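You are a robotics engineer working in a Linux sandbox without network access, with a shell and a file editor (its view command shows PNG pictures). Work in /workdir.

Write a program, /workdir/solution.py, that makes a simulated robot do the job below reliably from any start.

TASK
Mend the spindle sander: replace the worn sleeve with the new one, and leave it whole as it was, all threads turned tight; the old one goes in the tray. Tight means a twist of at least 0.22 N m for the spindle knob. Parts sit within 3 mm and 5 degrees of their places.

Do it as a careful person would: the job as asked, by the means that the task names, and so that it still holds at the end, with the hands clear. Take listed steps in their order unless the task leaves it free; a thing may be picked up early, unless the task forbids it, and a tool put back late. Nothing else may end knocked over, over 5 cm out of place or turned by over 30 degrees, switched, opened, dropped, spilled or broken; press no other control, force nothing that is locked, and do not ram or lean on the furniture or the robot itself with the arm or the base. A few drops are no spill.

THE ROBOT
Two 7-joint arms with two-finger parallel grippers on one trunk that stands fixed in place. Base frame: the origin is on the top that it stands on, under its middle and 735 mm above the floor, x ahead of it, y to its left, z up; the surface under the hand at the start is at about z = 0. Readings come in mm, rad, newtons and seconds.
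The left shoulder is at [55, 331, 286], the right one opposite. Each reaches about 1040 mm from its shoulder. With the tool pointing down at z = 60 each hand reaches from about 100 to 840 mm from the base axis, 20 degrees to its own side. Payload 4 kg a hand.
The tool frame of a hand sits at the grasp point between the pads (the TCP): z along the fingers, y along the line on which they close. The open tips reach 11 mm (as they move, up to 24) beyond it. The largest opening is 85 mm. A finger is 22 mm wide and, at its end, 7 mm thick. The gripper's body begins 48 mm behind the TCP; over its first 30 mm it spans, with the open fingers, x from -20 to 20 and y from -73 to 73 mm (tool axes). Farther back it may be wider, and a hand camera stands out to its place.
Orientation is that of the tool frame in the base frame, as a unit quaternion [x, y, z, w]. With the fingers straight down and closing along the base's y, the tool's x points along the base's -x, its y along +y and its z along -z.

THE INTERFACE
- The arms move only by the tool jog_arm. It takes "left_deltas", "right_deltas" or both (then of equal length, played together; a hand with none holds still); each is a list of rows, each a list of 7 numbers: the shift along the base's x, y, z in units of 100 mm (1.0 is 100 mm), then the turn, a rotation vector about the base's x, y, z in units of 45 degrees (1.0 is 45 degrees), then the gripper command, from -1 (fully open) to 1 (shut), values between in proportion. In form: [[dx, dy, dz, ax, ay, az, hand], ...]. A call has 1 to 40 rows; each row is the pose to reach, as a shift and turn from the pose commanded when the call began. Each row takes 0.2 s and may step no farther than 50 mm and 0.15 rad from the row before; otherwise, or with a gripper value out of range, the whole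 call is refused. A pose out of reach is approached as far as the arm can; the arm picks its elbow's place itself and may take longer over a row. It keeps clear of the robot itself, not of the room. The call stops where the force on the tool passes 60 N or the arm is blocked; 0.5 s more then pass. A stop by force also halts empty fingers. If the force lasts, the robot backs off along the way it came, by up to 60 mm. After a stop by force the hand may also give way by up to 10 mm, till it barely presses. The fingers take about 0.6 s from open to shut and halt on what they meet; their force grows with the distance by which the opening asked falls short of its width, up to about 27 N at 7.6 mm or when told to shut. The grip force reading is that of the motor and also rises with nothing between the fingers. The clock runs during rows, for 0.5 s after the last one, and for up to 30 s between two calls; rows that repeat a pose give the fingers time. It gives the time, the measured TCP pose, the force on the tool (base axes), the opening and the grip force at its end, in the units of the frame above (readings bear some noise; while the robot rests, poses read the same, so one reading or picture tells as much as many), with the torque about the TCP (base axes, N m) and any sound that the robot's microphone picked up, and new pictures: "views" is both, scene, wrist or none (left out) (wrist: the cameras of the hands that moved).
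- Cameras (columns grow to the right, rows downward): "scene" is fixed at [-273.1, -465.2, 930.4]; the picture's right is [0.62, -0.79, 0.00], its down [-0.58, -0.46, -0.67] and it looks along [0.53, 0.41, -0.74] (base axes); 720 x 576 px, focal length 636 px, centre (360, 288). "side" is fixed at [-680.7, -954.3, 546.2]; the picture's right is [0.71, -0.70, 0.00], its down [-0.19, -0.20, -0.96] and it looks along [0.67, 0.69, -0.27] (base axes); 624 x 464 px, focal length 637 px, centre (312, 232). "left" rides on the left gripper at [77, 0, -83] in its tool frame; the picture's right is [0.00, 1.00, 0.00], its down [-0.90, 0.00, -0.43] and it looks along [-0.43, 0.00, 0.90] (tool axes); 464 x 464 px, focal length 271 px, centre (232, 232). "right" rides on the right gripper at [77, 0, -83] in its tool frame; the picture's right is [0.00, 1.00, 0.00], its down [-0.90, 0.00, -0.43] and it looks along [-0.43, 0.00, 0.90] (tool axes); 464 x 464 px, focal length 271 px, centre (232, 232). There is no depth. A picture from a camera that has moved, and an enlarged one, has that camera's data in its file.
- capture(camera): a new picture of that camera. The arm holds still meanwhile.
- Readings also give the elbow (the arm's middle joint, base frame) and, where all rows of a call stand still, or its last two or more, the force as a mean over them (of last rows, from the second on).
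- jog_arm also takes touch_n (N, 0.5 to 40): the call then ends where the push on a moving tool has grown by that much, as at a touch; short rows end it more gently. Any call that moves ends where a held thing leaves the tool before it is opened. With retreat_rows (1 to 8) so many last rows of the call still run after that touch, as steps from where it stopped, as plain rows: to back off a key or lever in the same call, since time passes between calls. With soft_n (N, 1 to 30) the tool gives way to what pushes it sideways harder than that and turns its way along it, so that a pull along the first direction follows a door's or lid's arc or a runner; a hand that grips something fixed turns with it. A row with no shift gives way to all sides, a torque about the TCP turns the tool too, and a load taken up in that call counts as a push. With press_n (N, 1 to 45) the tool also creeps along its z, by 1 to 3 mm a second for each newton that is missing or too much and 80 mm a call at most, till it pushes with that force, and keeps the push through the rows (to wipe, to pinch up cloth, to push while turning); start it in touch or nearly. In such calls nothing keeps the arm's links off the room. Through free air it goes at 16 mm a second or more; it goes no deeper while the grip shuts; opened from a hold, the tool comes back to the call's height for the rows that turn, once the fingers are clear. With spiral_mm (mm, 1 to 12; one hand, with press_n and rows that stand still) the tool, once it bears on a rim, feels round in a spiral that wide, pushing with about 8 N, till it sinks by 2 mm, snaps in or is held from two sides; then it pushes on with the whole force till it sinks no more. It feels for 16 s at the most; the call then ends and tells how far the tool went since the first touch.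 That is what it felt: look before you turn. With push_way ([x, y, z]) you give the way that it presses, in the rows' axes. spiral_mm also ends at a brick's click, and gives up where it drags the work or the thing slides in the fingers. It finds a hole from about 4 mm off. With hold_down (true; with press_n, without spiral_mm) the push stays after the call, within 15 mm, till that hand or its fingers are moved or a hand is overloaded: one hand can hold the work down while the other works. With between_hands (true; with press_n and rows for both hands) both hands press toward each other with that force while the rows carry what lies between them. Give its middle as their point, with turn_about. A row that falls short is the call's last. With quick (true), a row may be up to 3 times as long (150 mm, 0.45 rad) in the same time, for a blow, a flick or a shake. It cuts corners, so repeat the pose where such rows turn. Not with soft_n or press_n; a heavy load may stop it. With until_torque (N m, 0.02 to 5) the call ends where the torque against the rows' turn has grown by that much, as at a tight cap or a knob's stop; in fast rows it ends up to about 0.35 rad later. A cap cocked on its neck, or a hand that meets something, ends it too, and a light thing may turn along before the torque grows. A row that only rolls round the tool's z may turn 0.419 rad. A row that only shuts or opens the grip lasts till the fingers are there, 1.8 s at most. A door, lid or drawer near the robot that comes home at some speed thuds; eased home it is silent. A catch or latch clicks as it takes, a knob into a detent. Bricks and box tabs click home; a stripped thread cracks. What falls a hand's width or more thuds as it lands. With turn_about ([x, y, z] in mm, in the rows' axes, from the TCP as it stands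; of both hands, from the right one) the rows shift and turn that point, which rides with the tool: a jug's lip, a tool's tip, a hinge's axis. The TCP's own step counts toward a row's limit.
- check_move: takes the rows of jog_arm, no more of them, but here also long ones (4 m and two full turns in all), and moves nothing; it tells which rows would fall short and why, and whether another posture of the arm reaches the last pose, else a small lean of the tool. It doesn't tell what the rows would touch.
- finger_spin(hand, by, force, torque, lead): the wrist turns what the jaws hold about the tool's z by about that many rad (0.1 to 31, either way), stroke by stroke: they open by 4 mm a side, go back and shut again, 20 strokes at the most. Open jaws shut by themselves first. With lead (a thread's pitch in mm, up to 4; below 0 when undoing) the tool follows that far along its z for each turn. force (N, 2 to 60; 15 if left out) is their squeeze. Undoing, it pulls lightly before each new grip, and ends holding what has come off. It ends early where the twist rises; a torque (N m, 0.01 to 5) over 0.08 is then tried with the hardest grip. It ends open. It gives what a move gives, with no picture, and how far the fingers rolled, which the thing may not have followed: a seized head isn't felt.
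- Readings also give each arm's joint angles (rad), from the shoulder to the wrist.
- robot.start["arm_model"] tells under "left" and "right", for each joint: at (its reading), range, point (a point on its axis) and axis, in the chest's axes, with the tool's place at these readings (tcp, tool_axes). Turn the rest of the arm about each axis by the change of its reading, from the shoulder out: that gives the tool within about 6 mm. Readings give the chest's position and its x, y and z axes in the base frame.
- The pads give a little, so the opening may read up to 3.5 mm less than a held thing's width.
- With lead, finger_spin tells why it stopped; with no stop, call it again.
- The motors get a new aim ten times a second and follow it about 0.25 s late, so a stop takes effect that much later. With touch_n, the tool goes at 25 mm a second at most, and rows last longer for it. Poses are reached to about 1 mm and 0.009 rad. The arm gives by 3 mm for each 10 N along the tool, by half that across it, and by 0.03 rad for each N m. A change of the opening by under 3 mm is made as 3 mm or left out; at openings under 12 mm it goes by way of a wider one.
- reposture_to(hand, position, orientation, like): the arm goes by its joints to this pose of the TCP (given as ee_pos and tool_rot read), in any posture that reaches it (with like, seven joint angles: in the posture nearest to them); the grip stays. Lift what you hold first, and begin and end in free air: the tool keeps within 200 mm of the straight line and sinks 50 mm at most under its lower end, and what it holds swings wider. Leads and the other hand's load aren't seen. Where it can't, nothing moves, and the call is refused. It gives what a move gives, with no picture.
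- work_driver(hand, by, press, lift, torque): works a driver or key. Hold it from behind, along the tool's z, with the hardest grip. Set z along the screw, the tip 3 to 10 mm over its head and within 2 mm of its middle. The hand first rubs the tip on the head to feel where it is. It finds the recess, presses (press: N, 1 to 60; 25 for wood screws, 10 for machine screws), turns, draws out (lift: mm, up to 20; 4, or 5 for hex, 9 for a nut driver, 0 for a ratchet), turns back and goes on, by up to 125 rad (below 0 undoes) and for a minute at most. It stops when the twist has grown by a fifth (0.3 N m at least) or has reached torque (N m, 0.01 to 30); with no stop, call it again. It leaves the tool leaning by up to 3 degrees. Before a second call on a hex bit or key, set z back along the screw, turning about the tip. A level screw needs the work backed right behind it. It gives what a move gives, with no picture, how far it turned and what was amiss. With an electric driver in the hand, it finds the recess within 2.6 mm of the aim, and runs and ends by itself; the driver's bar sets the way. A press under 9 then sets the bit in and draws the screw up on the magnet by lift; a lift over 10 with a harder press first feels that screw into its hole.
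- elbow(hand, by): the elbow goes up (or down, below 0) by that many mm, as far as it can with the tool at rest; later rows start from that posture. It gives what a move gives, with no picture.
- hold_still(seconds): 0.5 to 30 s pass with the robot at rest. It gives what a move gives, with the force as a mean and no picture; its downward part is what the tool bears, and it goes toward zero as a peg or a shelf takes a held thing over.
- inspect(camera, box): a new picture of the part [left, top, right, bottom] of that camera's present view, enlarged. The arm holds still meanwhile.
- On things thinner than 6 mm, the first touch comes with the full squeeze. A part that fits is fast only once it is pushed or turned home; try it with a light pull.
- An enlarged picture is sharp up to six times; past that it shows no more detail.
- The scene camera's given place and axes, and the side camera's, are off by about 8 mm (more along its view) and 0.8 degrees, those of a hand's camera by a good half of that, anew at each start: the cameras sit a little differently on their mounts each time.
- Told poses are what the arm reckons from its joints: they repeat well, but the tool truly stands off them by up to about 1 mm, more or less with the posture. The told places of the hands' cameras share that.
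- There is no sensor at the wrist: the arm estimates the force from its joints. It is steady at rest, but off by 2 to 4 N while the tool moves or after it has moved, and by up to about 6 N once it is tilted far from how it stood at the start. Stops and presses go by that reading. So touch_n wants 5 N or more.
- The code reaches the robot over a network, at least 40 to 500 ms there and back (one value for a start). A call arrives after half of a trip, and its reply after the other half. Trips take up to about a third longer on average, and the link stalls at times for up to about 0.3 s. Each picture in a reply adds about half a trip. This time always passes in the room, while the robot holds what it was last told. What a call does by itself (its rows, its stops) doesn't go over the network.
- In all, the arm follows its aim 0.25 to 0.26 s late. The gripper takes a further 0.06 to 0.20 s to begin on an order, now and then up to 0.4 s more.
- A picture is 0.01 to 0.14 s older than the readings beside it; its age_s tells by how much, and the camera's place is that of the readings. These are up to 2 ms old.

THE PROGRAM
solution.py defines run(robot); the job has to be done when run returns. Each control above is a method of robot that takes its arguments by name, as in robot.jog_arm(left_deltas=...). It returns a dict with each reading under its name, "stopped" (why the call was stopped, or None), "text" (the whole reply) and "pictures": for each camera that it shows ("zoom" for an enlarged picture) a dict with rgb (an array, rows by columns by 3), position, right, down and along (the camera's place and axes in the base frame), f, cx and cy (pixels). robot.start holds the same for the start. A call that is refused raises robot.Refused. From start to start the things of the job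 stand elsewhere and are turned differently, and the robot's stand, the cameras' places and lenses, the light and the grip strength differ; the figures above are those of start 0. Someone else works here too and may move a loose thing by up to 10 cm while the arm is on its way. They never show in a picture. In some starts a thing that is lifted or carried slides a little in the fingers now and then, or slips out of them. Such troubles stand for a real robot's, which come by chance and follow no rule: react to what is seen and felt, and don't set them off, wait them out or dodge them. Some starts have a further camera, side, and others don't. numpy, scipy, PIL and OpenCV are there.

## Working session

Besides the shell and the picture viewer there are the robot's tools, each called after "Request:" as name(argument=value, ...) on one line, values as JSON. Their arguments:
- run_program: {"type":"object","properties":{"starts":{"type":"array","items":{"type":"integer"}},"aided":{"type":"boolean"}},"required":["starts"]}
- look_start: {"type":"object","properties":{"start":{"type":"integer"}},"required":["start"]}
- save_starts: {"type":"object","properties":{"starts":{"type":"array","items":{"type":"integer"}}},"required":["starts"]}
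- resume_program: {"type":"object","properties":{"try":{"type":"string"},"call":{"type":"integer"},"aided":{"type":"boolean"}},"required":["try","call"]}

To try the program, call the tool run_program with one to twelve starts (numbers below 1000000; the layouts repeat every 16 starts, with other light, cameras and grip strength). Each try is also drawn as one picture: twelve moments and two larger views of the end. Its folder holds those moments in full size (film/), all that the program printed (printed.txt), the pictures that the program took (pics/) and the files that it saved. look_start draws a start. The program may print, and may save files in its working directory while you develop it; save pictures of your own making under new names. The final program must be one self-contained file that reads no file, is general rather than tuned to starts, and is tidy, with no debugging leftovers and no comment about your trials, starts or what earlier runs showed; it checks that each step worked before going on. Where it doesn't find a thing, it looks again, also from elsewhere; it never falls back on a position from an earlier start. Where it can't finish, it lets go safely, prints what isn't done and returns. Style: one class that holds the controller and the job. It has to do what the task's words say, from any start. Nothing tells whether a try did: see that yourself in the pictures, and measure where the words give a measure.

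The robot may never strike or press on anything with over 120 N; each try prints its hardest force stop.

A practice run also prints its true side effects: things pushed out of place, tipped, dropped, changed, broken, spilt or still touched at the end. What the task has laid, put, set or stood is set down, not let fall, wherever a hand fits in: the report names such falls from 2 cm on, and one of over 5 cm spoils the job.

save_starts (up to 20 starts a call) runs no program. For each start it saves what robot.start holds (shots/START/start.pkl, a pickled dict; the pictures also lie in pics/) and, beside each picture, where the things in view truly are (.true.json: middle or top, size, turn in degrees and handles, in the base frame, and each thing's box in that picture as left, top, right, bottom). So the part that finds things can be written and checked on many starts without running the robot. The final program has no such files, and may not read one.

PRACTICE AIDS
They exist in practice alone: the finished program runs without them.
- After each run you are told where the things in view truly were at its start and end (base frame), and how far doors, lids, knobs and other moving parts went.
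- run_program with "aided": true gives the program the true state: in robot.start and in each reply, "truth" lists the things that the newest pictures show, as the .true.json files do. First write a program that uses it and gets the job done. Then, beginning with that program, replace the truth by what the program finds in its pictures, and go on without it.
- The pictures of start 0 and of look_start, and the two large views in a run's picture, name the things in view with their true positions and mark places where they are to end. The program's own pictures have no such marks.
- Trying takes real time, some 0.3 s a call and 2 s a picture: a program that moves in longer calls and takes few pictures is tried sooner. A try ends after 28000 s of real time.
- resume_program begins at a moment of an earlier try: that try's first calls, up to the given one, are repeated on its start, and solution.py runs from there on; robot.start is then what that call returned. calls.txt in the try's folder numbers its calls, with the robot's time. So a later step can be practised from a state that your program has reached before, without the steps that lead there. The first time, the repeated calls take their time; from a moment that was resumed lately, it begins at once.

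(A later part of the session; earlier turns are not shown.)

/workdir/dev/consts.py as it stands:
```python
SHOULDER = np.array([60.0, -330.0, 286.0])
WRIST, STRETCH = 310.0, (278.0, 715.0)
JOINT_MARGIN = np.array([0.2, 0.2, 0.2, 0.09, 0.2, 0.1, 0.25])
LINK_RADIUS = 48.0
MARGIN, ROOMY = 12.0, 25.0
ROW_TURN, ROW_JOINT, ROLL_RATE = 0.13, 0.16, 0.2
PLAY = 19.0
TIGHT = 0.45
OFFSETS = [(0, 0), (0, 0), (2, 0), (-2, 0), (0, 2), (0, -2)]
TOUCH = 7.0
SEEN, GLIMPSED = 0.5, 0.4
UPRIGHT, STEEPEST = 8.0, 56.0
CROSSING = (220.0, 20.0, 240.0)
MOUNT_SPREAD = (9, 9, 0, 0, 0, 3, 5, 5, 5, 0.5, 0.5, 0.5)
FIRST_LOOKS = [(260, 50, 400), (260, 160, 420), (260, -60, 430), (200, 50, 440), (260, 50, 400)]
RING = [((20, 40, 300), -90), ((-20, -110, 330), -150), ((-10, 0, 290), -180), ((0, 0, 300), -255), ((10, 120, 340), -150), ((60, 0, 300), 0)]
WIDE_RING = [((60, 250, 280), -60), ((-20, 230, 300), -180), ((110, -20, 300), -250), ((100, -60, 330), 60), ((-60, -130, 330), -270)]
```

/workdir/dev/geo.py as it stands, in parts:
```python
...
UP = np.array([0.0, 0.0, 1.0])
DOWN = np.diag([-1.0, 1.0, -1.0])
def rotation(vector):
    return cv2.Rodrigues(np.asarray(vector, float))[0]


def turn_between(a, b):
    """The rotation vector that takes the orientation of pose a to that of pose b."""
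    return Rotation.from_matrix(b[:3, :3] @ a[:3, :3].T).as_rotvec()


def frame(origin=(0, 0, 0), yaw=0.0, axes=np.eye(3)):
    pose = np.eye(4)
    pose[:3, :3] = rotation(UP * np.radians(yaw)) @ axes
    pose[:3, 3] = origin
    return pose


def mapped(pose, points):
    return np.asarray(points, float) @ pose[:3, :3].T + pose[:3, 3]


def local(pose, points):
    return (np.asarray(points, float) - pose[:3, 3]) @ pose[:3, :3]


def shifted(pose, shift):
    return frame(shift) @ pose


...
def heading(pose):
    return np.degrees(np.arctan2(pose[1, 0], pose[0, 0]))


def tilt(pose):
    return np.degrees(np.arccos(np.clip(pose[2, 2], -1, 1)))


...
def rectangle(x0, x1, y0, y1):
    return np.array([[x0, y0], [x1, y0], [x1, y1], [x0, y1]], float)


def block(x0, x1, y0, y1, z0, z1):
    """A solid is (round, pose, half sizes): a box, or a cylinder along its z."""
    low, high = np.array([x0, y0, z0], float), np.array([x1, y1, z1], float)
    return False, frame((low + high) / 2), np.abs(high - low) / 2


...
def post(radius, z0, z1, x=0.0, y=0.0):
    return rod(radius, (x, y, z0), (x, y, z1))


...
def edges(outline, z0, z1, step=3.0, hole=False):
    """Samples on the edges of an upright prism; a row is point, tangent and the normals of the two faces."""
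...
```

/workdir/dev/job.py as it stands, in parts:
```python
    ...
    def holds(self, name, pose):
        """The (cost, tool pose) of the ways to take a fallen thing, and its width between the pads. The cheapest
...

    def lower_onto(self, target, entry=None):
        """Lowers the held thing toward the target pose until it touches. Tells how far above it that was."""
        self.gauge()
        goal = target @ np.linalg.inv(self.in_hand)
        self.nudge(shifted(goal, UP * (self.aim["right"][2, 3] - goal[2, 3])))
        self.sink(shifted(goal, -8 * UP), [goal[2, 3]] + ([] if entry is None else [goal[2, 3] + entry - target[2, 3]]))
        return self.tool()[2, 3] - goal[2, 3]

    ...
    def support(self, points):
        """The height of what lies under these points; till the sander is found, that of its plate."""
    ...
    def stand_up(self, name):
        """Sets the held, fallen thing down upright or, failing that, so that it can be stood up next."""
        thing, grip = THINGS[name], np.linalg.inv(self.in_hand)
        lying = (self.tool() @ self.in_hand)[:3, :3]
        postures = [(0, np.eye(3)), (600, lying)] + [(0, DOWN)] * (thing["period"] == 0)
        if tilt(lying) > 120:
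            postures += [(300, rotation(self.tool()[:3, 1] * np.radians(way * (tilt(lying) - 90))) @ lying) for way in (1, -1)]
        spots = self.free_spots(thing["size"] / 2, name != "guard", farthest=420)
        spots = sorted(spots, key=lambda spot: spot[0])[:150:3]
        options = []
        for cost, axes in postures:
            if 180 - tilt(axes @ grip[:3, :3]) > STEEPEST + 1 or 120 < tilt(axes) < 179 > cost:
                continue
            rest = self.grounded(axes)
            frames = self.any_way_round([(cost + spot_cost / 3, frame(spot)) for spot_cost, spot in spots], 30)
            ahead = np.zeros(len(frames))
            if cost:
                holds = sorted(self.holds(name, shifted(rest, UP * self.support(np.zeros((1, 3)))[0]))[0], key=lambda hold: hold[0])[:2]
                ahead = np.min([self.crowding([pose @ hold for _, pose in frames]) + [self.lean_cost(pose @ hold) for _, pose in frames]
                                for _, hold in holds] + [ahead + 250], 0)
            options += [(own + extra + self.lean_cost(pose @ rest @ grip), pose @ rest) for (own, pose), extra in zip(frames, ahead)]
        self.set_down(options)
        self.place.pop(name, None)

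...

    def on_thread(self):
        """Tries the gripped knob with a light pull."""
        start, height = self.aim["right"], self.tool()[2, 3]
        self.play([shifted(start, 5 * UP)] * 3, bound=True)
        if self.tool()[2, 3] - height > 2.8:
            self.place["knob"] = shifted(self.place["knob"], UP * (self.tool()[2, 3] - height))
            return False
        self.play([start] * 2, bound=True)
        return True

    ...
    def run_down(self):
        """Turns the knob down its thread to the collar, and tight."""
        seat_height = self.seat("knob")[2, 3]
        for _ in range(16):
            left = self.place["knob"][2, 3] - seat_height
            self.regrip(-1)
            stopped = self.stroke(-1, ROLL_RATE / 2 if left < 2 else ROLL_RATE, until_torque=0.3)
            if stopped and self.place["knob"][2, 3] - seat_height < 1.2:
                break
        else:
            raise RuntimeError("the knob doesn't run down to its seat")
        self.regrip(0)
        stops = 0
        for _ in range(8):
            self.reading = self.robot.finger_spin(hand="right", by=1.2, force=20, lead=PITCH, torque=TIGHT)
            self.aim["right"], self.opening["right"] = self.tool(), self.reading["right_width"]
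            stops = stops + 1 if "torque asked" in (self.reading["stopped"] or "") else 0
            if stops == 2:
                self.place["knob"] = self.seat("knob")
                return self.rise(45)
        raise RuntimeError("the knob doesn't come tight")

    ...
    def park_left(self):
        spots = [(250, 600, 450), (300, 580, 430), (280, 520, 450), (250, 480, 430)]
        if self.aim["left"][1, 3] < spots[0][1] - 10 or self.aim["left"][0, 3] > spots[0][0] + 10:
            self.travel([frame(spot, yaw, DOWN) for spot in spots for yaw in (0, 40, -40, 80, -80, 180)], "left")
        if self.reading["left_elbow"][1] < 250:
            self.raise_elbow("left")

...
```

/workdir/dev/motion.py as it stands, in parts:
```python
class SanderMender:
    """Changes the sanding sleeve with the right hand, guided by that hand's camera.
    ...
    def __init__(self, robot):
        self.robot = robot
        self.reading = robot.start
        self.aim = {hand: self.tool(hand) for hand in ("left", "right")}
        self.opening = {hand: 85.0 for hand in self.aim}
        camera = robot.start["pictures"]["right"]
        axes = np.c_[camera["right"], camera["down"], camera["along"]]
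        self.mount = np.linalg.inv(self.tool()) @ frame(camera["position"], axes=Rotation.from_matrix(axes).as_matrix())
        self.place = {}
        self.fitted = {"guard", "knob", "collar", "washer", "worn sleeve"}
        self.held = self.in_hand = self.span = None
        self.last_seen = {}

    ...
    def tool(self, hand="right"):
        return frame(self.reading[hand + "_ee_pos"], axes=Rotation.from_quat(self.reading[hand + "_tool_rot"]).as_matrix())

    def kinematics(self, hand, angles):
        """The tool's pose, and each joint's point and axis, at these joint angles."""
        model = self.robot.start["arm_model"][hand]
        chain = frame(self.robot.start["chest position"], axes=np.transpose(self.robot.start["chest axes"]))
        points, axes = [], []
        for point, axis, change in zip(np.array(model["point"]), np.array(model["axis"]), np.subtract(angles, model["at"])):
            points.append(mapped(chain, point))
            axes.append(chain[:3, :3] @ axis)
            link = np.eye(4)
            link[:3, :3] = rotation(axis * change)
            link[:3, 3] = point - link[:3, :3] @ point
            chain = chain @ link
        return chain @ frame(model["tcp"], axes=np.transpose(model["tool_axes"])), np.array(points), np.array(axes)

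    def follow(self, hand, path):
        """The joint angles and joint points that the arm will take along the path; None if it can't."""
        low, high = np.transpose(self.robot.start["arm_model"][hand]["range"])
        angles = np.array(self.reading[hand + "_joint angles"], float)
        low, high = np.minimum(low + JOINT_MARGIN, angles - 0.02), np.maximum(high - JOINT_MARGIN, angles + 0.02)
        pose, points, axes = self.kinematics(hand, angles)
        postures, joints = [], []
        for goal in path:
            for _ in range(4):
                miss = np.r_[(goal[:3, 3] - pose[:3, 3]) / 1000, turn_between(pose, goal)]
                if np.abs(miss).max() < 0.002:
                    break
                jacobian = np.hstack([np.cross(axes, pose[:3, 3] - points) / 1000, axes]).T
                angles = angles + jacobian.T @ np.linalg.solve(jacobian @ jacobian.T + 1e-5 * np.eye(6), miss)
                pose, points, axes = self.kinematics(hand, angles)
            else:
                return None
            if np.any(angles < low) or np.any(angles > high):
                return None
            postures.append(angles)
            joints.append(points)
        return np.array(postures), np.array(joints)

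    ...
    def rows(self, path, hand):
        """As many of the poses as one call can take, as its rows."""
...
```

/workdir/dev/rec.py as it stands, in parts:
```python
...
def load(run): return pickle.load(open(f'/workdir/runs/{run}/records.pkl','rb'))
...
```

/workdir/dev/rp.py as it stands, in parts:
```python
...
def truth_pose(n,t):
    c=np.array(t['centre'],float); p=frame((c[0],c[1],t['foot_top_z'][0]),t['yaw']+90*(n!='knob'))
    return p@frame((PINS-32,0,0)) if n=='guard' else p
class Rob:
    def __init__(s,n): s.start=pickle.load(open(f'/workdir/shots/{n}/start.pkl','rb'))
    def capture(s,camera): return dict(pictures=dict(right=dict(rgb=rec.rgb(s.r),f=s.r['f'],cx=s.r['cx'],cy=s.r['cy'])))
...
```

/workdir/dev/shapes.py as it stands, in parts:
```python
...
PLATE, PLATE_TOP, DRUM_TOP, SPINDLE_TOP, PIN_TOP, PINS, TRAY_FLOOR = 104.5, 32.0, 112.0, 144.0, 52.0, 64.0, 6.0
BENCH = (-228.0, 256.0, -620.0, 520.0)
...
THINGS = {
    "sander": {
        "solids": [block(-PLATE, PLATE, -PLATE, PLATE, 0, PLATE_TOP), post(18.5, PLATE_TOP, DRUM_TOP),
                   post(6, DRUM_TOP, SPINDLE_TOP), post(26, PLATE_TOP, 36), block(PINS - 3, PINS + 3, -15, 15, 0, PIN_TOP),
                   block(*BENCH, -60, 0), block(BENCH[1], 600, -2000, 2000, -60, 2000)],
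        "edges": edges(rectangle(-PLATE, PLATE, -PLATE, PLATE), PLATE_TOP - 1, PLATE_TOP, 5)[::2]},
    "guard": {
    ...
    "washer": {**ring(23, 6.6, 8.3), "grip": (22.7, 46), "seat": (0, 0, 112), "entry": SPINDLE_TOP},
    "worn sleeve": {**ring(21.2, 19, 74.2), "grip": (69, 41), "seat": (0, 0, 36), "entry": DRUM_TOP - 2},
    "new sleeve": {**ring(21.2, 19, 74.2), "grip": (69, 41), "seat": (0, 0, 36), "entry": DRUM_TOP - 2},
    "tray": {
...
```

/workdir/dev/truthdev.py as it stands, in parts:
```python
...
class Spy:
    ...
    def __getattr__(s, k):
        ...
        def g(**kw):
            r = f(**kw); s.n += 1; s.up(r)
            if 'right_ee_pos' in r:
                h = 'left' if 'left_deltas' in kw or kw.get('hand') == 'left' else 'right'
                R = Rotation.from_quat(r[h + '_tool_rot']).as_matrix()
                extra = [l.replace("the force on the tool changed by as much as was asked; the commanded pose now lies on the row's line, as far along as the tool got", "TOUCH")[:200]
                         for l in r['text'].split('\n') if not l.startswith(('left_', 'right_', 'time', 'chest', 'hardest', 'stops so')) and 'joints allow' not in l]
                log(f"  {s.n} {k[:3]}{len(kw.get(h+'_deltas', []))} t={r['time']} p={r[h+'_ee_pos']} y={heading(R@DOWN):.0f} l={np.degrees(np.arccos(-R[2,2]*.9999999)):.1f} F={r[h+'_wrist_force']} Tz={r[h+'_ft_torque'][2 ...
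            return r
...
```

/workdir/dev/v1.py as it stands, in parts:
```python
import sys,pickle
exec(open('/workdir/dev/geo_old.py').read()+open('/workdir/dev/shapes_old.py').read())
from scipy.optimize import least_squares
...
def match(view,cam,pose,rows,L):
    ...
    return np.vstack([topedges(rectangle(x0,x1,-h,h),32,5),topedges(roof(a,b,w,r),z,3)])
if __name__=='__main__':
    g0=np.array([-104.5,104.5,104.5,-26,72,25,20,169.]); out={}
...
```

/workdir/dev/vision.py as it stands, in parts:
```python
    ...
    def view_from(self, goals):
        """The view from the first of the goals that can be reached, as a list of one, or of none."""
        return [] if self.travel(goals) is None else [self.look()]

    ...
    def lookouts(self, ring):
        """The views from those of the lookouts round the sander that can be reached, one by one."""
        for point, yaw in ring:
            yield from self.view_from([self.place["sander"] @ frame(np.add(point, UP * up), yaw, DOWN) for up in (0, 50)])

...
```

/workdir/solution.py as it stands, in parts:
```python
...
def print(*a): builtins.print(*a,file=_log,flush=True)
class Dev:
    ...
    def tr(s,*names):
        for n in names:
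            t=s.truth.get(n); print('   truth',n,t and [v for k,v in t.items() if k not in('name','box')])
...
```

```bash
cd /workdir/dev; python3 - <<'E'
s=open('shapes.py').read()
a=s.index('        "solids": [block(-PLATE, PLATE'); b=s.index('        "edges": edges(rectangle(-PLATE')
s=s[:a]+'''        "solids": [block(-PLATE, PLATE, -PLATE, PLATE, 0, PLATE_TOP), block(*BENCH, -60, 0), post(18.5, PLATE_TOP, DRUM_TOP),
                   post(6, DRUM_TOP, SPINDLE_TOP), post(26, PLATE_TOP, 36), block(PINS - 3, PINS + 3, -15, 15, 0, PIN_TOP),
                   block(BENCH[1], 600, -2000, 2000, -60, 2000)],
'''+s[b:]
open('shapes.py','w').write(s)
s=open('job.py').read()
s=s.replace("self.holds(name, shifted(rest, UP * self.support(np.zeros((1, 3)))[0]))[0]","self.holds(name, rest)[0]")
open('job.py','w').write(s)
E
cat > spy.py <<'E'


import pickle, traceback, sys
np.set_printoptions(precision=1, suppress=True, linewidth=200)
_log = open('log.txt', 'w')
def log(*a): print(*a, file=_log, flush=True)
NAMES = {'spindle guard': 'guard', 'spindle knob': 'knob', 'brass collar': 'collar', 'drum washer': 'washer', 'worn sleeve': 'worn sleeve',
         'new sleeve': 'new sleeve', 'tray': 'tray', 'leaflet': 'leaflet'}
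class Spy:
    """Logs the robot's calls."""
    def __init__(s, robot):
        s.r = robot; s.start = robot.start; s.Refused = robot.Refused; s.truth = {}; s.n = 0; s.last = None
    def __getattr__(s, k):
        f = getattr(s.r, k)
        def g(**kw):
            try: r = f(**kw)
            except s.Refused as e: log('REFUSED', k, e); raise
            s.n += 1
            if k == 'capture':
                s.truth = {NAMES[t['name']]: t for t in r.get('truth') or [] if t['name'] in NAMES}; s.last = r['pictures'].get('right')
            if 'right_ee_pos' in r:
                h = 'left' if 'left_deltas' in kw or kw.get('hand') == 'left' else 'right'
                R = Rotation.from_quat(r[h + '_tool_rot']).as_matrix()
                extra = [l.replace("the force on the tool changed by as much as was asked; the commanded pose now lies on the row's line, as far along as the tool got", "TOUCH")[:150]
                         for l in r['text'].split('\n') if not l.startswith(('left_', 'right_', 'time', 'chest', 'hardest', 'stops so')) and 'joints allow' not in l]
                log(f"  {s.n} {k[:3]}{len(kw.get(h+'_deltas', []))}{'L'*(h=='left')} t={r['time']:.0f} p={np.array(r[h+'_ee_pos'])} y={heading(R@DOWN):.0f} l={np.degrees(np.arccos(-R[2,2]*.9999999)):.0f} F={np.round(r[h+'_wrist_force']).astype(int)} w={r[h+'_width']} el={np.round(r[h+'_elbow']).astype(int)} q7={r[h+'_joint angles'][6]:.1f}", *extra)
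            return r
        return g
def middle(n, p): return mapped(p, (32 - PINS if n == 'guard' else 0, 0, THINGS[n]['height'] / 2))
class Logged(SanderMender):
    records = None
    def err(s, n, p):
        t = s.robot.truth.get(n)
        return '' if not t or p is None else f"err={middle(n, p) - t['centre']} tilt {tilt(p):.0f}/{t['tilt']}"
    def look(s):
        v = super().look(); c = s.robot.last; f = sys._getframe(1)
        s.records.append(dict(tag=f.f_code.co_name + ' ' + str(f.f_locals.get('name', '')), n=s.robot.n, tool=s.tool(), width=s.reading['right_width'], rgb=cv2.imencode('.png', c['rgb'])[1], f=c['f'], cx=c['cx'], cy=c['cy'],
                              held=s.held, in_hand=s.in_hand, span=s.span, place=dict(s.place), fitted=set(s.fitted), truth=s.robot.truth, mount=s.mount, q=s.reading['right_joint angles'],
                              left=(s.reading['left_joint angles'], s.reading['left_ee_pos'], s.reading['left_tool_rot'])))
        return v
    def best_fit(s, *a, **k):
        r = super().best_fit(*a, **k); s.score = r[0]; return r
    def find(s, name, *a, **k):
        sc, p = super().find(name, *a, **k); log(f' find {name} #{len(s.records)-1} {sc:.2f}', None if p is None else middle(name, p), None if p is None else round(tilt(p)), s.err(name, p)); return sc, p
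    def examine(s, name, p):
        r = super().examine(name, p); log(' EXAMINE', name, r, f'{s.score:.2f}', *([middle(name, s.place[name]), round(tilt(s.place[name])), name in s.fitted, s.err(name, s.place[name])] if r else [])); return r
    def confirm(s, name, *a):
        r = super().confirm(name, *a); log(f' {"confirm" if r < 4 else "MOVED"} {name} #{len(s.records)-1} {s.score:.2f} off={r:.1f}', s.err(name, s.place.get(name))); return r
    def gauge(s):
        b = s.in_hand; super().gauge(); n = s.held
        log(f' {"gauge" if b is s.in_hand else "SLID"} {n} #{len(s.records)-1} {s.score:.2f}', *([] if b is s.in_hand else [middle(n, s.in_hand) - middle(n, b), np.degrees(turn_between(b, s.in_hand))]), s.err(n, s.tool() @ s.in_hand))
    def place_sander(s, p):
        super().place_sander(p); log(' sander', p[:2, 3], f'{heading(p):.1f}', s.mount[:3, 3])
    def feel_axis(s):
        super().feel_axis(); log(' axis', s.place['sander'][:2, 3])
    def lower_onto(s, *a, **k):
        r = super().lower_onto(*a, **k); log(f' {"short" if abs(r) < 2.5 else "SHORT"} {s.held} {r:.1f}'); return r
    def travel(s, goals, *a, **k):
        r = super().travel(goals, *a, **k)
        i = [i for i, g in enumerate(goals) if g is r]
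        if i != [0]: log(' goal', i, 'of', len(goals))
        return r
def traced(name):
    f = getattr(Logged, name)
    def g(s, *a, **k):
        log(name.upper(), *[x for x in a if isinstance(x, str)])
        try: return f(s, *a, **k)
        except (InterruptedError, RuntimeError) as e: log('INTERRUPTED in', name, e); raise
    setattr(Logged, name, g)
for _n in ('take', 'set_aside', 'put_in_tray', 'fit', 'screw_on', 'unscrew', 'run_down', 'back_off', 'survey', 'stand_up', 'give_up'): traced(_n)
def run(robot):
    m = Logged(Spy(robot)); m.records = []
    try: m.run(); log('END')
    except Exception as e: log(traceback.format_exc()); log('CRASH', repr(e))
    pickle.dump(dict(records=m.records, start={k: v for k, v in robot.start.items() if k != 'truth'}), open('records.pkl', 'wb'))
E
cat > b.sh <<'E'
cd /workdir/dev; cat geo.py shapes.py consts.py motion.py vision.py job.py $( [ "$1" = final ] || echo spy.py $1 ) > ../solution.py
E
cat > mock.py <<'E'
"""Kinematic stand-in for the robot, to try the planner offline."""
import sys,pickle,json,time,os,numpy as np
sys.path.insert(0,'/workdir'); os.makedirs('/tmp/mock',exist_ok=True); os.chdir('/tmp/mock')
import solution as S
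from solution import *
def truth_pose(n,t):
    c=np.array(t['centre'],float); p=frame((c[0],c[1],t['foot_top_z'][0]),t['yaw']+90*(n!='knob'))
    return p@frame((PINS-32,0,0)) if n=='guard' else p
class Mock:
    Refused=ValueError
    def __init__(s,n):
        s.start=pickle.load(open(f'/workdir/shots/{n}/start.pkl','rb')); s.T={}
        for k in [n]+[k for k in range(n%16,40,16)]:
          for cam in pickle.load(open(f'/workdir/shots/{k}/start.pkl','rb'))['pictures']:
            for t in json.load(open(f'/workdir/shots/{k}/pics/000_{cam}.true.json'))['things']:
                if t['name'] in NAMES: s.T.setdefault(NAMES[t['name']],t)
        s.r=dict(s.start); s.k=SanderMender(s); s.cmd=dict(s.k.aim); s.t=0; s.turn=0; s.qs=[]
    def finger_spin(s,**k):
        s.r=dict(s.r); s.r['stopped']='the torque asked for'; return s.r
    def elbow(s,hand,by):
        q=np.array(s.r[hand+'_joint angles'],float); goal=s.k.kinematics(hand,q)[0]; lo,hi=np.transpose(s.start['arm_model'][hand]['range'])
        for i in range(600):
            T,P,A=s.k.kinematics(hand,q); J=np.hstack([np.cross(A,T[:3,3]-P)/1000,A]).T
            n=np.linalg.svd(J)[2][-1]; g=np.cross(A[:3],P[3]-P[:3])[:,2]@n[:3]
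            if abs(g)<3: break
            q2=q+0.01*np.sign(g)*n+np.linalg.pinv(J)@np.r_[(goal-T)[:3,3]/1000,turn_between(T,goal)]
            if (q2<lo).any() or (q2>hi).any(): break
            q=q2
        s.r=dict(s.r); s.r[hand+'_joint angles']=q; s.r[hand+'_elbow']=P[3]; s.t+=2.5; s.r['text']='ELBOW'; s.ne=getattr(s,'ne',0)+1
        return s.r
    def jog_arm(s,**kw):
        h='left' if 'left_deltas' in kw else 'right'; rows=np.array(kw[h+'_deltas']); assert len(rows)<=40
        a=s.cmd[h]; path=[frame(a[:3,3]+r[:3]*100,axes=rotation(r[3:6]*np.pi/4)@a[:3,:3]) for r in rows]; stop=None; m=s.m
        for p,q in zip([a]+path,path):
            v=turn_between(p,q); roll=np.linalg.norm(np.cross(v,q[:3,2]))<0.005
            assert np.linalg.norm((q-p)[:3,3])<50 and np.linalg.norm(v)<(0.419 if roll else 0.15),(v,rows)
        if 'touch_n' in kw and m.held:
            f=sys._getframe()
            while f and (f.f_code.co_name!='lower_onto' or 'goal' not in f.f_locals): f=f.f_back
            z=f.f_locals['goal'][2,3] if f else 60
            for i,p in enumerate(path):
                if p[2,3]<=z: path=path[:i]+[shifted(p,UP*(z-p[2,3]))]; stop='touch'; break
        if 'until_torque' in kw and m.place['knob'][2,3]<135: path=path[:len(path)//2]; stop='torque'
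        s.k.reading=s.r; jm=S.JOINT_MARGIN; S.JOINT_MARGIN=jm*0; tr=s.k.follow(h,path); S.JOINT_MARGIN=jm
        assert tr is not None,'joint limit'
        r=s.r=dict(s.r); s.cmd[h]=p=path[-1]; s.t+=0.2*len(path)+0.8; s.qs+=list(tr[1][:,3]) if h=='right' else []
        f=sys._getframe(); names=[]
        while f: names.append(f.f_code.co_name); f=f.f_back
        pos=p[:3,3].copy()
        if 'on_thread' in names and rows[0,2]>0 and (m.place['knob'][2,3]<142.5 or m.held): pos[2]-=5
        r.update({h+'_ee_pos':np.round(pos,1).tolist(),h+'_tool_rot':Rotation.from_matrix(p[:3,:3]).as_quat(),h+'_joint angles':tr[0][-1],h+'_elbow':tr[1][-1,3],'stopped':stop,'text':'','time':round(s.t,1)})
        w=(1-rows[-1,6])*42.5
        r[h+'_width']=round(m.span if w<1 else w,1)
        return r
class Dry(Logged):
    def look(s): return dict(tool=s.tool())
    def confirm(s,n,*a): s.real[n]=s.place[n]; return 0
    def gauge(s): pass
    def locate(s,n):
        if n not in s.place: s.place[n]=s.real[n]
        return s.place[n]
    def survey(s):
        T=s.robot.r.T; s.real={}; s.park_left()
        assert s.view_from([frame(FIRST_LOOKS[0],0,DOWN)])
        k=T.get('knob') or T.get('washer') or T['worn sleeve']
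        s.place_sander(frame((*k['centre'][:2],0),k['yaw']+90)); s.place['leaflet']=truth_pose('leaflet',T['leaflet'])
        s.nv=len(list(s.lookouts(RING)))
        for n in('tray','new sleeve'): s.place[n]=truth_pose(n,T[n])
def make(n):
    r=Mock(n); m=r.m=Dry(Spy(r)); S.log('=== start',n); return r,m
if __name__=='__main__':
    for n in map(int,sys.argv[1:]):
        t0=time.time(); r,m=make(n); parks={}; lg=m.let_go
        def let_go(t,lg=lg):
            if m.held not in m.fitted: parks[m.held[:2]]=np.r_[local(m.place['sander'],t[:3,3])[:2],heading(t)].round().astype(int).tolist()[:2+(m.held=='guard')]
            return lg(t)
        m.let_go=let_go
        try: m.run(); res='ok'
        except Exception as e: res=repr(e)[:80]; S.log(traceback.format_exc())
        el=local(m.place['sander'],np.array(r.qs)) if 'sander' in m.place else np.zeros((1,3))
        print(n,res,getattr(m,'nv',0),round(r.t),'s cpu',round(time.time()-t0),'elb u',el[:,0].min().round(),el[:,0].max().round(),'L',np.round(r.r['left_elbow']).astype(int),str(parks).replace("'",""),flush=True)
E
sh b.sh; cd /workdir; (python3 dev/mock.py 33 0 1 2 3 4 5 6 7 8 9 10 11 12 13 14 15) 2>&1 | tail -30; grep -c INTERRUPTED /tmp/mock/log.txt
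```

```text
33 ok 6 520 s cpu 7 elb u -187.0 83.0 L [  9 409 696] {gu: [-90, 165, -7], kn: [-60, 60], co: [45, 75], wa: [165, -60], wo: [54, 235]}
0 ok 6 523 s cpu 7 elb u -189.0 42.0 L [ 57 357 706] {gu: [165, -30, -97], kn: [-60, 60], co: [45, -75], wa: [-105, 150], wo: [54, 235]}
1 ok 6 527 s cpu 9 elb u -187.0 96.0 L [ 95 332 705] {gu: [-75, 165, -7], kn: [-60, 60], co: [45, 75], wa: [165, -60], wo: [54, 235]}
2 ok 6 522 s cpu 7 elb u -247.0 105.0 L [ 72 344 706] {gu: [165, -30, -97], kn: [-60, -60], co: [45, 75], wa: [165, 120], wo: [54, 235]}
3 ok 6 517 s cpu 8 elb u -186.0 77.0 L [ 83 337 706] {gu: [165, -30, -97], kn: [-60, -60], co: [45, -75], wa: [165, 120], wo: [54, 235]}
4 ok 6 540 s cpu 10 elb u -205.0 37.0 L [ 88 335 706] {gu: [165, -30, -97], kn: [-60, 60], co: [45, -75], wa: [-105, 150], wo: [54, 235]}
5 ok 6 521 s cpu 7 elb u -194.0 40.0 L [ 78 342 706] {gu: [165, 30, -96], kn: [-60, 60], co: [45, 75], wa: [-105, 150], wo: [58, 235]}
6 ok 6 514 s cpu 7 elb u -204.0 70.0 L [ 73 344 706] {gu: [165, -30, -97], kn: [-60, -60], co: [45, 75], wa: [165, 120], wo: [54, 235]}
7 ok 6 512 s cpu 13 elb u -176.0 40.0 L [ 75 342 706] {gu: [165, -45, -96], kn: [-60, 60], co: [45, 75], wa: [-15, -150], wo: [58, 235]}
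8 ok 6 529 s cpu 8 elb u -178.0 60.0 L [ 72 346 706] {gu: [165, 30, -96], kn: [-60, 60], co: [45, 75], wa: [-105, 150], wo: [58, 235]}
9 ok 6 528 s cpu 9 elb u -189.0 110.0 L [ 81 338 706] {gu: [165, -30, -97], kn: [-60, 60], co: [45, -75], wa: [165, 120], wo: [54, 235]}
10 ok 6 514 s cpu 8 elb u -181.0 38.0 L [ 78 340 706] {gu: [165, -30, -97], kn: [-60, 60], co: [45, -75], wa: [-15, -150], wo: [54, 235]}
11 ok 6 522 s cpu 8 elb u -204.0 117.0 L [ 73 346 706] {gu: [165, -30, -97], kn: [-60, -60], co: [45, -75], wa: [165, 120], wo: [54, 235]}
12 ok 6 517 s cpu 8 elb u -201.0 68.0 L [ 69 348 706] {gu: [165, -30, -97], kn: [-60, -60], co: [45, -75], wa: [165, 120], wo: [54, 235]}
13 ok 6 530 s cpu 9 elb u -200.0 43.0 L [ 71 347 707] {gu: [165, -30, -97], kn: [-60, 60], co: [45, 75], wa: [-105, 150], wo: [54, 235]}
14 ok 6 541 s cpu 9 elb u -178.0 41.0 L [ 92 333 706] {gu: [165, -30, -97], kn: [-60, 60], co: [45, -75], wa: [-105, 150], wo: [54, 235]}
15 ok 6 522 s cpu 7 elb u -185.0 38.0 L [ 75 342 706] {gu: [165, -30, -97], kn: [-60, -60], co: [45, -75], wa: [-15, -165], wo: [54, 235]}
1
```

Request:
run_program(starts=[33,20,21,23,28,29], aided=true)

```text
start 33: the program ran to its end; ended at 641 s after 271 calls; force stops 0; side effects: none; picture: runs/027_start33/film.png
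truly, at the start (base frame, mm): new sleeve middle [373.0, 42.0, 37.0], turned 23.0 degrees; drum washer middle [186.0, 32.0, 116.0], turned -97.0 degrees; brass collar middle [186.0, 32.0, 127.0], turned -97.0 degrees; spindle guard middle [218.0, 29.0, 101.0], turned -97.0 degrees; spindle knob middle [186.0, 32.0, 147.0], turned -97.0 degrees; worn sleeve middle [186.0, 32.0, 73.0], turned -97.0 degrees; worn tray top [268.0, 259.0, 6.0], turned -97.0 degrees; tray middle [268.0, 259.0, 18.0], turned -97.0 degrees; leaflet middle [251.0, -316.0, 133.0], turned -99.0 degrees
truly, at the end (base frame, mm): new sleeve middle [187.0, 33.0, 73.0], turned -43.0 degrees; drum washer middle [186.0, 32.0, 116.0], turned -97.0 degrees; brass collar middle [187.0, 33.0, 127.0], turned -97.0 degrees; spindle guard middle [218.0, 29.0, 101.0], turned -97.0 degrees; spindle knob middle [186.0, 32.0, 147.0], turned -69.0 degrees; worn sleeve middle [267.0, 259.0, 43.0], turned -81.0 degrees; worn tray top [268.0, 259.0, 6.0], turned -97.0 degrees; tray middle [268.0, 259.0, 18.0], turned -97.0 degrees; leaflet middle [251.0, -316.0, 133.0], turned -99.0 degrees

start 20: the program ran to its end; ended at 720 s after 277 calls; force stops 0; side effects: none; picture: runs/027_start20/film.png
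truly, at the start (base frame, mm): new sleeve middle [51.0, -113.0, 37.0], turned -176.0 degrees; drum washer middle [186.0, 32.0, 116.0], turned -96.0 degrees; brass collar middle [186.0, 32.0, 127.0], turned -96.0 degrees; spindle guard middle [218.0, 29.0, 101.0], turned -96.0 degrees; spindle knob middle [186.0, 32.0, 147.0], turned -96.0 degrees; worn sleeve middle [186.0, 32.0, 73.0], turned -96.0 degrees; worn tray top [268.0, 260.0, 6.0], turned -96.0 degrees; tray middle [268.0, 260.0, 18.0], turned -96.0 degrees; leaflet middle [278.0, -325.0, 133.0], turned -95.0 degrees
truly, at the end (base frame, mm): new sleeve middle [186.0, 33.0, 73.0], turned -74.0 degrees; drum washer middle [186.0, 32.0, 116.0], turned -21.0 degrees; brass collar middle [186.0, 32.0, 127.0], turned -96.0 degrees; spindle guard middle [218.0, 29.0, 101.0], turned -97.0 degrees; spindle knob middle [186.0, 32.0, 147.0], turned 39.0 degrees; worn sleeve middle [268.0, 259.0, 43.0], turned -81.0 degrees; worn tray top [268.0, 260.0, 6.0], turned -97.0 degrees; tray middle [268.0, 260.0, 18.0], turned -97.0 degrees; leaflet middle [278.0, -325.0, 133.0], turned -95.0 degrees

start 21: the program ran to its end; ended at 765 s after 402 calls; force stops 0; side effects: none; picture: runs/027_start21/film.png
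truly, at the start (base frame, mm): new sleeve middle [125.0, -157.0, 37.0], turned 104.0 degrees; drum washer middle [186.0, 32.0, 116.0], turned -97.0 degrees; brass collar middle [186.0, 32.0, 127.0], turned -97.0 degrees; spindle guard middle [218.0, 29.0, 101.0], turned -97.0 degrees; spindle knob middle [186.0, 32.0, 147.0], turned -97.0 degrees; worn sleeve middle [186.0, 32.0, 73.0], turned -97.0 degrees; worn tray top [268.0, 259.0, 6.0], turned -97.0 degrees; tray middle [268.0, 259.0, 18.0], turned -97.0 degrees; leaflet middle [290.0, -313.0, 133.0], turned -96.0 degrees
truly, at the end (base frame, mm): new sleeve middle [186.0, 33.0, 73.0], turned 86.0 degrees; drum washer middle [187.0, 32.0, 116.0], turned -81.0 degrees; brass collar middle [186.0, 32.0, 127.0], turned -97.0 degrees; spindle guard middle [219.0, 29.0, 101.0], turned -97.0 degrees; spindle knob middle [186.0, 32.0, 147.0], turned 47.0 degrees; worn sleeve middle [267.0, 259.0, 43.0], turned -82.0 degrees; worn tray top [268.0, 259.0, 6.0], turned -97.0 degrees; tray middle [268.0, 259.0, 18.0], turned -97.0 degrees; leaflet middle [290.0, -313.0, 133.0], turned -96.0 degrees

start 23: the program ran to its end; ended at 767 s after 419 calls; force stops 0; side effects: none; picture: runs/027_start23/film.png
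truly, at the start (base frame, mm): new sleeve middle [355.0, 121.0, 37.0], turned -28.0 degrees; drum washer middle [186.0, 82.0, 116.0], turned -97.0 degrees; brass collar middle [186.0, 82.0, 127.0], turned -97.0 degrees; spindle guard middle [218.0, 79.0, 101.0], turned -97.0 degrees; spindle knob middle [186.0, 82.0, 147.0], turned -97.0 degrees; worn sleeve middle [186.0, 82.0, 73.0], turned -97.0 degrees; worn tray top [268.0, 309.0, 6.0], turned -97.0 degrees; leaflet middle [286.0, -263.0, 133.0], turned -96.0 degrees; tray middle [268.0, 309.0, 18.0], turned -97.0 degrees
truly, at the end (base frame, mm): new sleeve middle [187.0, 83.0, 73.0], turned -16.0 degrees; drum washer middle [187.0, 83.0, 116.0], turned -112.0 degrees; brass collar middle [186.0, 83.0, 127.0], turned -96.0 degrees; spindle guard middle [218.0, 79.0, 101.0], turned -96.0 degrees; spindle knob middle [186.0, 82.0, 147.0], turned 108.0 degrees; worn sleeve middle [268.0, 310.0, 43.0], turned -82.0 degrees; worn tray top [268.0, 309.0, 6.0], turned -97.0 degrees; tray middle [268.0, 309.0, 18.0], turned -97.0 degrees; leaflet middle [286.0, -263.0, 133.0], turned -96.0 degrees

start 28: the program ran to its end; ended at 485 s after 217 calls; force stops 0; side effects: none; picture: runs/027_start28/film.png
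truly, at the start (base frame, mm): new sleeve middle [125.0, -105.0, 37.0], turned -73.0 degrees; drum washer middle [186.0, 132.0, 116.0], turned -97.0 degrees; brass collar middle [186.0, 132.0, 127.0], turned -97.0 degrees; spindle guard middle [218.0, 129.0, 101.0], turned -97.0 degrees; spindle knob middle [186.0, 132.0, 147.0], turned -97.0 degrees; worn sleeve middle [186.0, 132.0, 73.0], turned -97.0 degrees; worn tray top [268.0, 359.0, 6.0], turned -97.0 degrees; tray middle [268.0, 359.0, 18.0], turned -97.0 degrees; leaflet middle [280.0, -219.0, 133.0], turned -93.0 degrees
truly, at the end (base frame, mm): rubber drum middle [187.0, 132.0, 74.0], turned -100.0 degrees; new sleeve middle [187.0, 132.0, 73.0], turned -100.0 degrees; drum washer middle [384.0, 37.0, 4.0], turned -51.0 degrees; brass collar middle [222.0, 53.0, 39.0], turned -97.0 degrees; spindle guard middle [358.0, 175.0, 69.0], turned 173.0 degrees; spindle knob middle [120.0, 80.0, 45.0], turned 75.0 degrees; worn sleeve middle [268.0, 359.0, 43.0], turned -81.0 degrees; worn tray top [268.0, 359.0, 6.0], turned -97.0 degrees
Stopped, because the hand has no way to the washer. Not done: put the washer on; put the collar on; put the knob on; put the guard on.

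start 29: the program ran to its end; ended at 589 s after 265 calls; force stops 0; side effects: none; picture: runs/027_start29/film.png
truly, at the start (base frame, mm): new sleeve middle [110.0, -177.0, 37.0], turned 98.0 degrees; drum washer middle [186.0, 32.0, 116.0], turned -97.0 degrees; brass collar middle [186.0, 32.0, 127.0], turned -97.0 degrees; spindle guard middle [218.0, 29.0, 101.0], turned -97.0 degrees; spindle knob middle [186.0, 32.0, 147.0], turned -97.0 degrees; worn sleeve middle [186.0, 32.0, 73.0], turned -97.0 degrees; worn tray top [268.0, 259.0, 6.0], turned -97.0 degrees; tray middle [268.0, 259.0, 18.0], turned -97.0 degrees; leaflet middle [281.0, -319.0, 133.0], turned -99.0 degrees
truly, at the end (base frame, mm): new sleeve middle [187.0, 32.0, 73.0], turned 91.0 degrees; drum washer middle [187.0, 33.0, 116.0], turned -97.0 degrees; brass collar middle [186.0, 33.0, 127.0], turned -96.0 degrees; spindle guard middle [218.0, 29.0, 101.0], turned -96.0 degrees; spindle knob middle [186.0, 32.0, 147.0], turned 45.0 degrees; worn sleeve middle [268.0, 260.0, 43.0], turned -82.0 degrees; worn tray top [268.0, 259.0, 6.0], turned -97.0 degrees; tray middle [268.0, 259.0, 18.0], turned -97.0 degrees; leaflet middle [281.0, -319.0, 133.0], turned -99.0 degrees
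```

```bash
cd /workdir; cat > dev/ev.py <<'E'
"""Notable events of a run's logs."""
import sys,glob,re
for f in sorted(glob.glob(f'/workdir/runs/{sys.argv[1]}*/log.txt')):
    L=open(f).read().split('\n'); out=[]; n=''
    for l in L:
        m=re.match(r'  (\d+) ',l)
        if m:
            n=m[1]
            if 'stopped' in l and 'TOUCH' not in l and 'torque' not in l or 'out of reach' in l: out.append(f'{n}:'+l[l.index('q7')+7:][:70])
        elif re.match(r' ?(MOVED|SLID|SHORT|EXAMINE|INTERRUPTED|REFUSED|CRASH|STAND_UP|GIVE_UP)',l):
            l=re.sub(r'\s+',' ',l.strip()).replace('[ ','[').replace(' ]',']').replace('INTERRUPTED in ','!')
            out.append(f'{n}:'+(l if len(sys.argv)>2 else l.split(' err=')[0]))
    print(f.split('/')[-2],'|',' | '.join(out)[:int(sys.argv[2]) if len(sys.argv)>2 else 900])
E
python3 dev/ev.py 027 2200; grep -h "sander\|axis" runs/027_start21/log.txt | tr '\n' ';' | sed 's/  */ /g'
```

```text
027_start20 | 138:SLID worn sleeve #31 0.74 [-2.3 -0. -1.2] [0. 4.1 -0.] err=[0.1 -0.3 -0.2] tilt 4/4 | 146:MOVED new sleeve #33 0.11 off=inf | 151:EXAMINE new sleeve True 0.66 [-18.1 -106.3 37.1] 0 False err=[-0.1 -0.3 0.1] tilt 0/0 | 193:right hand out of reach, approached as far as the arm can: row 1 | 202:right hand out of reach, approached as far as the arm can: row 1
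027_start21 | 156:SHORT new sleeve 72.7 | 160:SHORT new sleeve 71.6 | 164:SHORT new sleeve 69.8 | 168:SHORT new sleeve 68.5 | 172:SHORT new sleeve 67.4 | 176:SHORT new sleeve 67.4 | 180:SHORT new sleeve 66.4 | 184:SHORT new sleeve 64.7 | 188:SHORT new sleeve 64.1 | 192:SHORT new sleeve 61.9 | 196:SHORT new sleeve 78.1 | 200:SHORT new sleeve 75.6 | 204:SHORT new sleeve 71.8 | 208:SHORT new sleeve 70.8 | 212:SHORT new sleeve 61.0 | 216:SHORT new sleeve 76.3 | 220:SHORT new sleeve 72.7 | 224:SHORT new sleeve 66.2 | 228:SHORT new sleeve 63.9 | 232:SHORT new sleeve 56.4 | 236:SHORT new sleeve 73.1 | 240:SHORT new sleeve 70.5 | 244:SHORT new sleeve 65.6 | 248:SHORT new sleeve 61.9 | 252:SHORT new sleeve 57.4 | 256:SHORT new sleeve 75.3 | 260:SHORT new sleeve 75.1 | 264:SHORT new sleeve 72.5 | 268:SHORT new sleeve 66.1 | 272:SHORT new sleeve 58.4 | 273:!fit the new sleeve didn't go on | 279:SHORT new sleeve 71.6 | 283:SHORT new sleeve 70.3 | 322:right hand out of reach, approached as far as the arm can: row 1
027_start23 | 151:!fit there is no way for the new sleeve | 153:!fit there is no way for the new sleeve | 162:MOVED new sleeve #39 0.40 off=inf | 162:!fit the new sleeve didn't go on | 169:EXAMINE new sleeve True 0.72 [186.1 82. 73.1] 0 True err=[0.1 -0. 0.1] tilt 0/0 | 177:SLID new sleeve #45 0.55 [-3.2 -0. 2.1] [-0. -0.7 0.] err=[-0.5 -2.7 -1.7] tilt 1/0 | 182:SHORT new sleeve 116.4 | 186:SHORT new sleeve 73.8 | 190:SHORT new sleeve 57.8 | 194:SHORT new sleeve 55.2 | 198:SHORT new sleeve 32.2 | 202:SHORT new sleeve 29.8 | 206:SHORT new sleeve 73.7 | 210:SHORT new sleeve 73.5 | 214:SHORT new sleeve 72.6 | 218:SHORT new sleeve 70.7 | 222:SHORT new sleeve 66.1 | 226:SHORT new sleeve 28.7 | 230:SHORT new sleeve 27.4 | 234:SHORT new sleeve 25.0 | 238:SHORT new sleeve 24.6 | 242:SHORT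 new sleeve 22.1 | 246:SHORT new sleeve 70.6 | 250:SHORT new sleeve 67.3 | 251:SLID new sleeve #64 0.63 [-0.3 -0. -3.1] [-0. -7.4 -0.] err=[-0.9 -0.1 -0.2] tilt 7/7 | 254:SHORT new sleeve 68.3 | 258:SHORT new sleeve 65.9 | 262:SHORT new sleeve 32.4 | 266:SHORT new sleeve 76.5 | 270:SHORT new sleeve 76.1 | 274:SHORT new sleeve 75.2 | 278:SHORT new sleeve 38.6 | 282:SHORT new sleeve 16.2 | 283:!fit the new sleeve didn't go on | 289:SHORT new sleeve 74.8 | 293:SHORT new sleeve 71.8 | 297:SHORT new sleeve 70.1 | 336:right hand out of reach, approached as far as the arm can: row 1 | 336:MOVED knob #88 0.05 off=inf | 341:EXAMINE knob True 0.78 [122.4 85.5 45.] 0 False err=[-0.6 -0.5 0.] tilt 0/0 | 344: right hand out of reach, approached as far as the arm can: row 1
027_start28 | 32:right hand out of reach, approached as far as the arm can: row 1 head  | 157:SHORT new sleeve 73.4 | 161:SHORT new sleeve 73.0 | 165:SHORT new sleeve 72.6 | 169:SHORT new sleeve 72.0 | 173:SHORT new sleeve 71.2 | 177:SHORT new sleeve 71.2 | 181:SHORT new sleeve 70.2 | 189:MOVED washer #45 0.08 off=inf | 192:EXAMINE washer True 0.93 [384.1 37.6 4.2] 0 False err=[0.1 0.6 0.2] tilt 0/0 | 192:!take the hand has no way to the washer | 196: right hand out of reach, approached as far as the arm can: row 1 head | 196:!take the hand has no way to the washer | 199: right hand out of reach, approached as far as the arm can: row 1 head | 199:!take the hand has no way to the washer | 202: right hand out of reach, approached as far as the arm can: row 1 head | 202:!take the hand has no way to the washer | 205: right hand out of reach, approached as far as the arm can: row 1 head | 205:!take the hand has no way to the washer | 208: right hand out of reach, approached as far as the arm can: row 1 head | 208:!take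 the hand has no way to the washer | 211: right hand out of reach, approached as far as the arm can: row 1 head | 211:!take the hand has no way to the washer | 214: right hand out of reach, approached as far as the arm can: row 1 head | 214:GIVE_UP | 217: right hand out of reach, approached as far as the arm can: row 1 (row
027_start29 | 
027_start33 | 191:right hand out of reach, approached as far as the arm can: row 1
 sander [185.1 23.4] -6.6 [ 77.2 -1.3 -83.1]; sander [185.8 30.8] -6.8 [ 71.3 4.4 -77.2]; sander [186.1 30.7] -6.5 [ 71.4 5. -77.2]; sander [186.2 30.6] -6.5 [ 71.4 5.2 -77.2]; sander [186.3 30.7] -6.6 [ 71.7 5.3 -77.3]; sander [186.3 30.6] -6.6 [ 71.5 5.3 -77.2]; sander [186.2 30.6] -6.5 [ 71.5 5.2 -77.3]; axis [186.2 30.6]; axis [186.2 30.8]; axis [186.1 30.8]; axis [186.1 30.9]; axis [186.1 30.9]; axis [186.1 30.9]; axis [186.1 30.9]; axis [186.1 31. ]; axis [186. 31.]; axis [186. 31.1]; axis [186.1 31.1]; axis [186.1 31.1]; axis [186.1 31.1]; axis [186.1 31. ]; axis [186.1 31. ]; axis [186.2 30.9]; axis [186.4 30.8]; axis [186.5 30.8]; axis [186.6 30.8]; axis [186.6 30.8]; axis [186.6 30.7]; axis [186.6 30.7]; axis [186.6 30.8]; axis [186.6 30.8];
```

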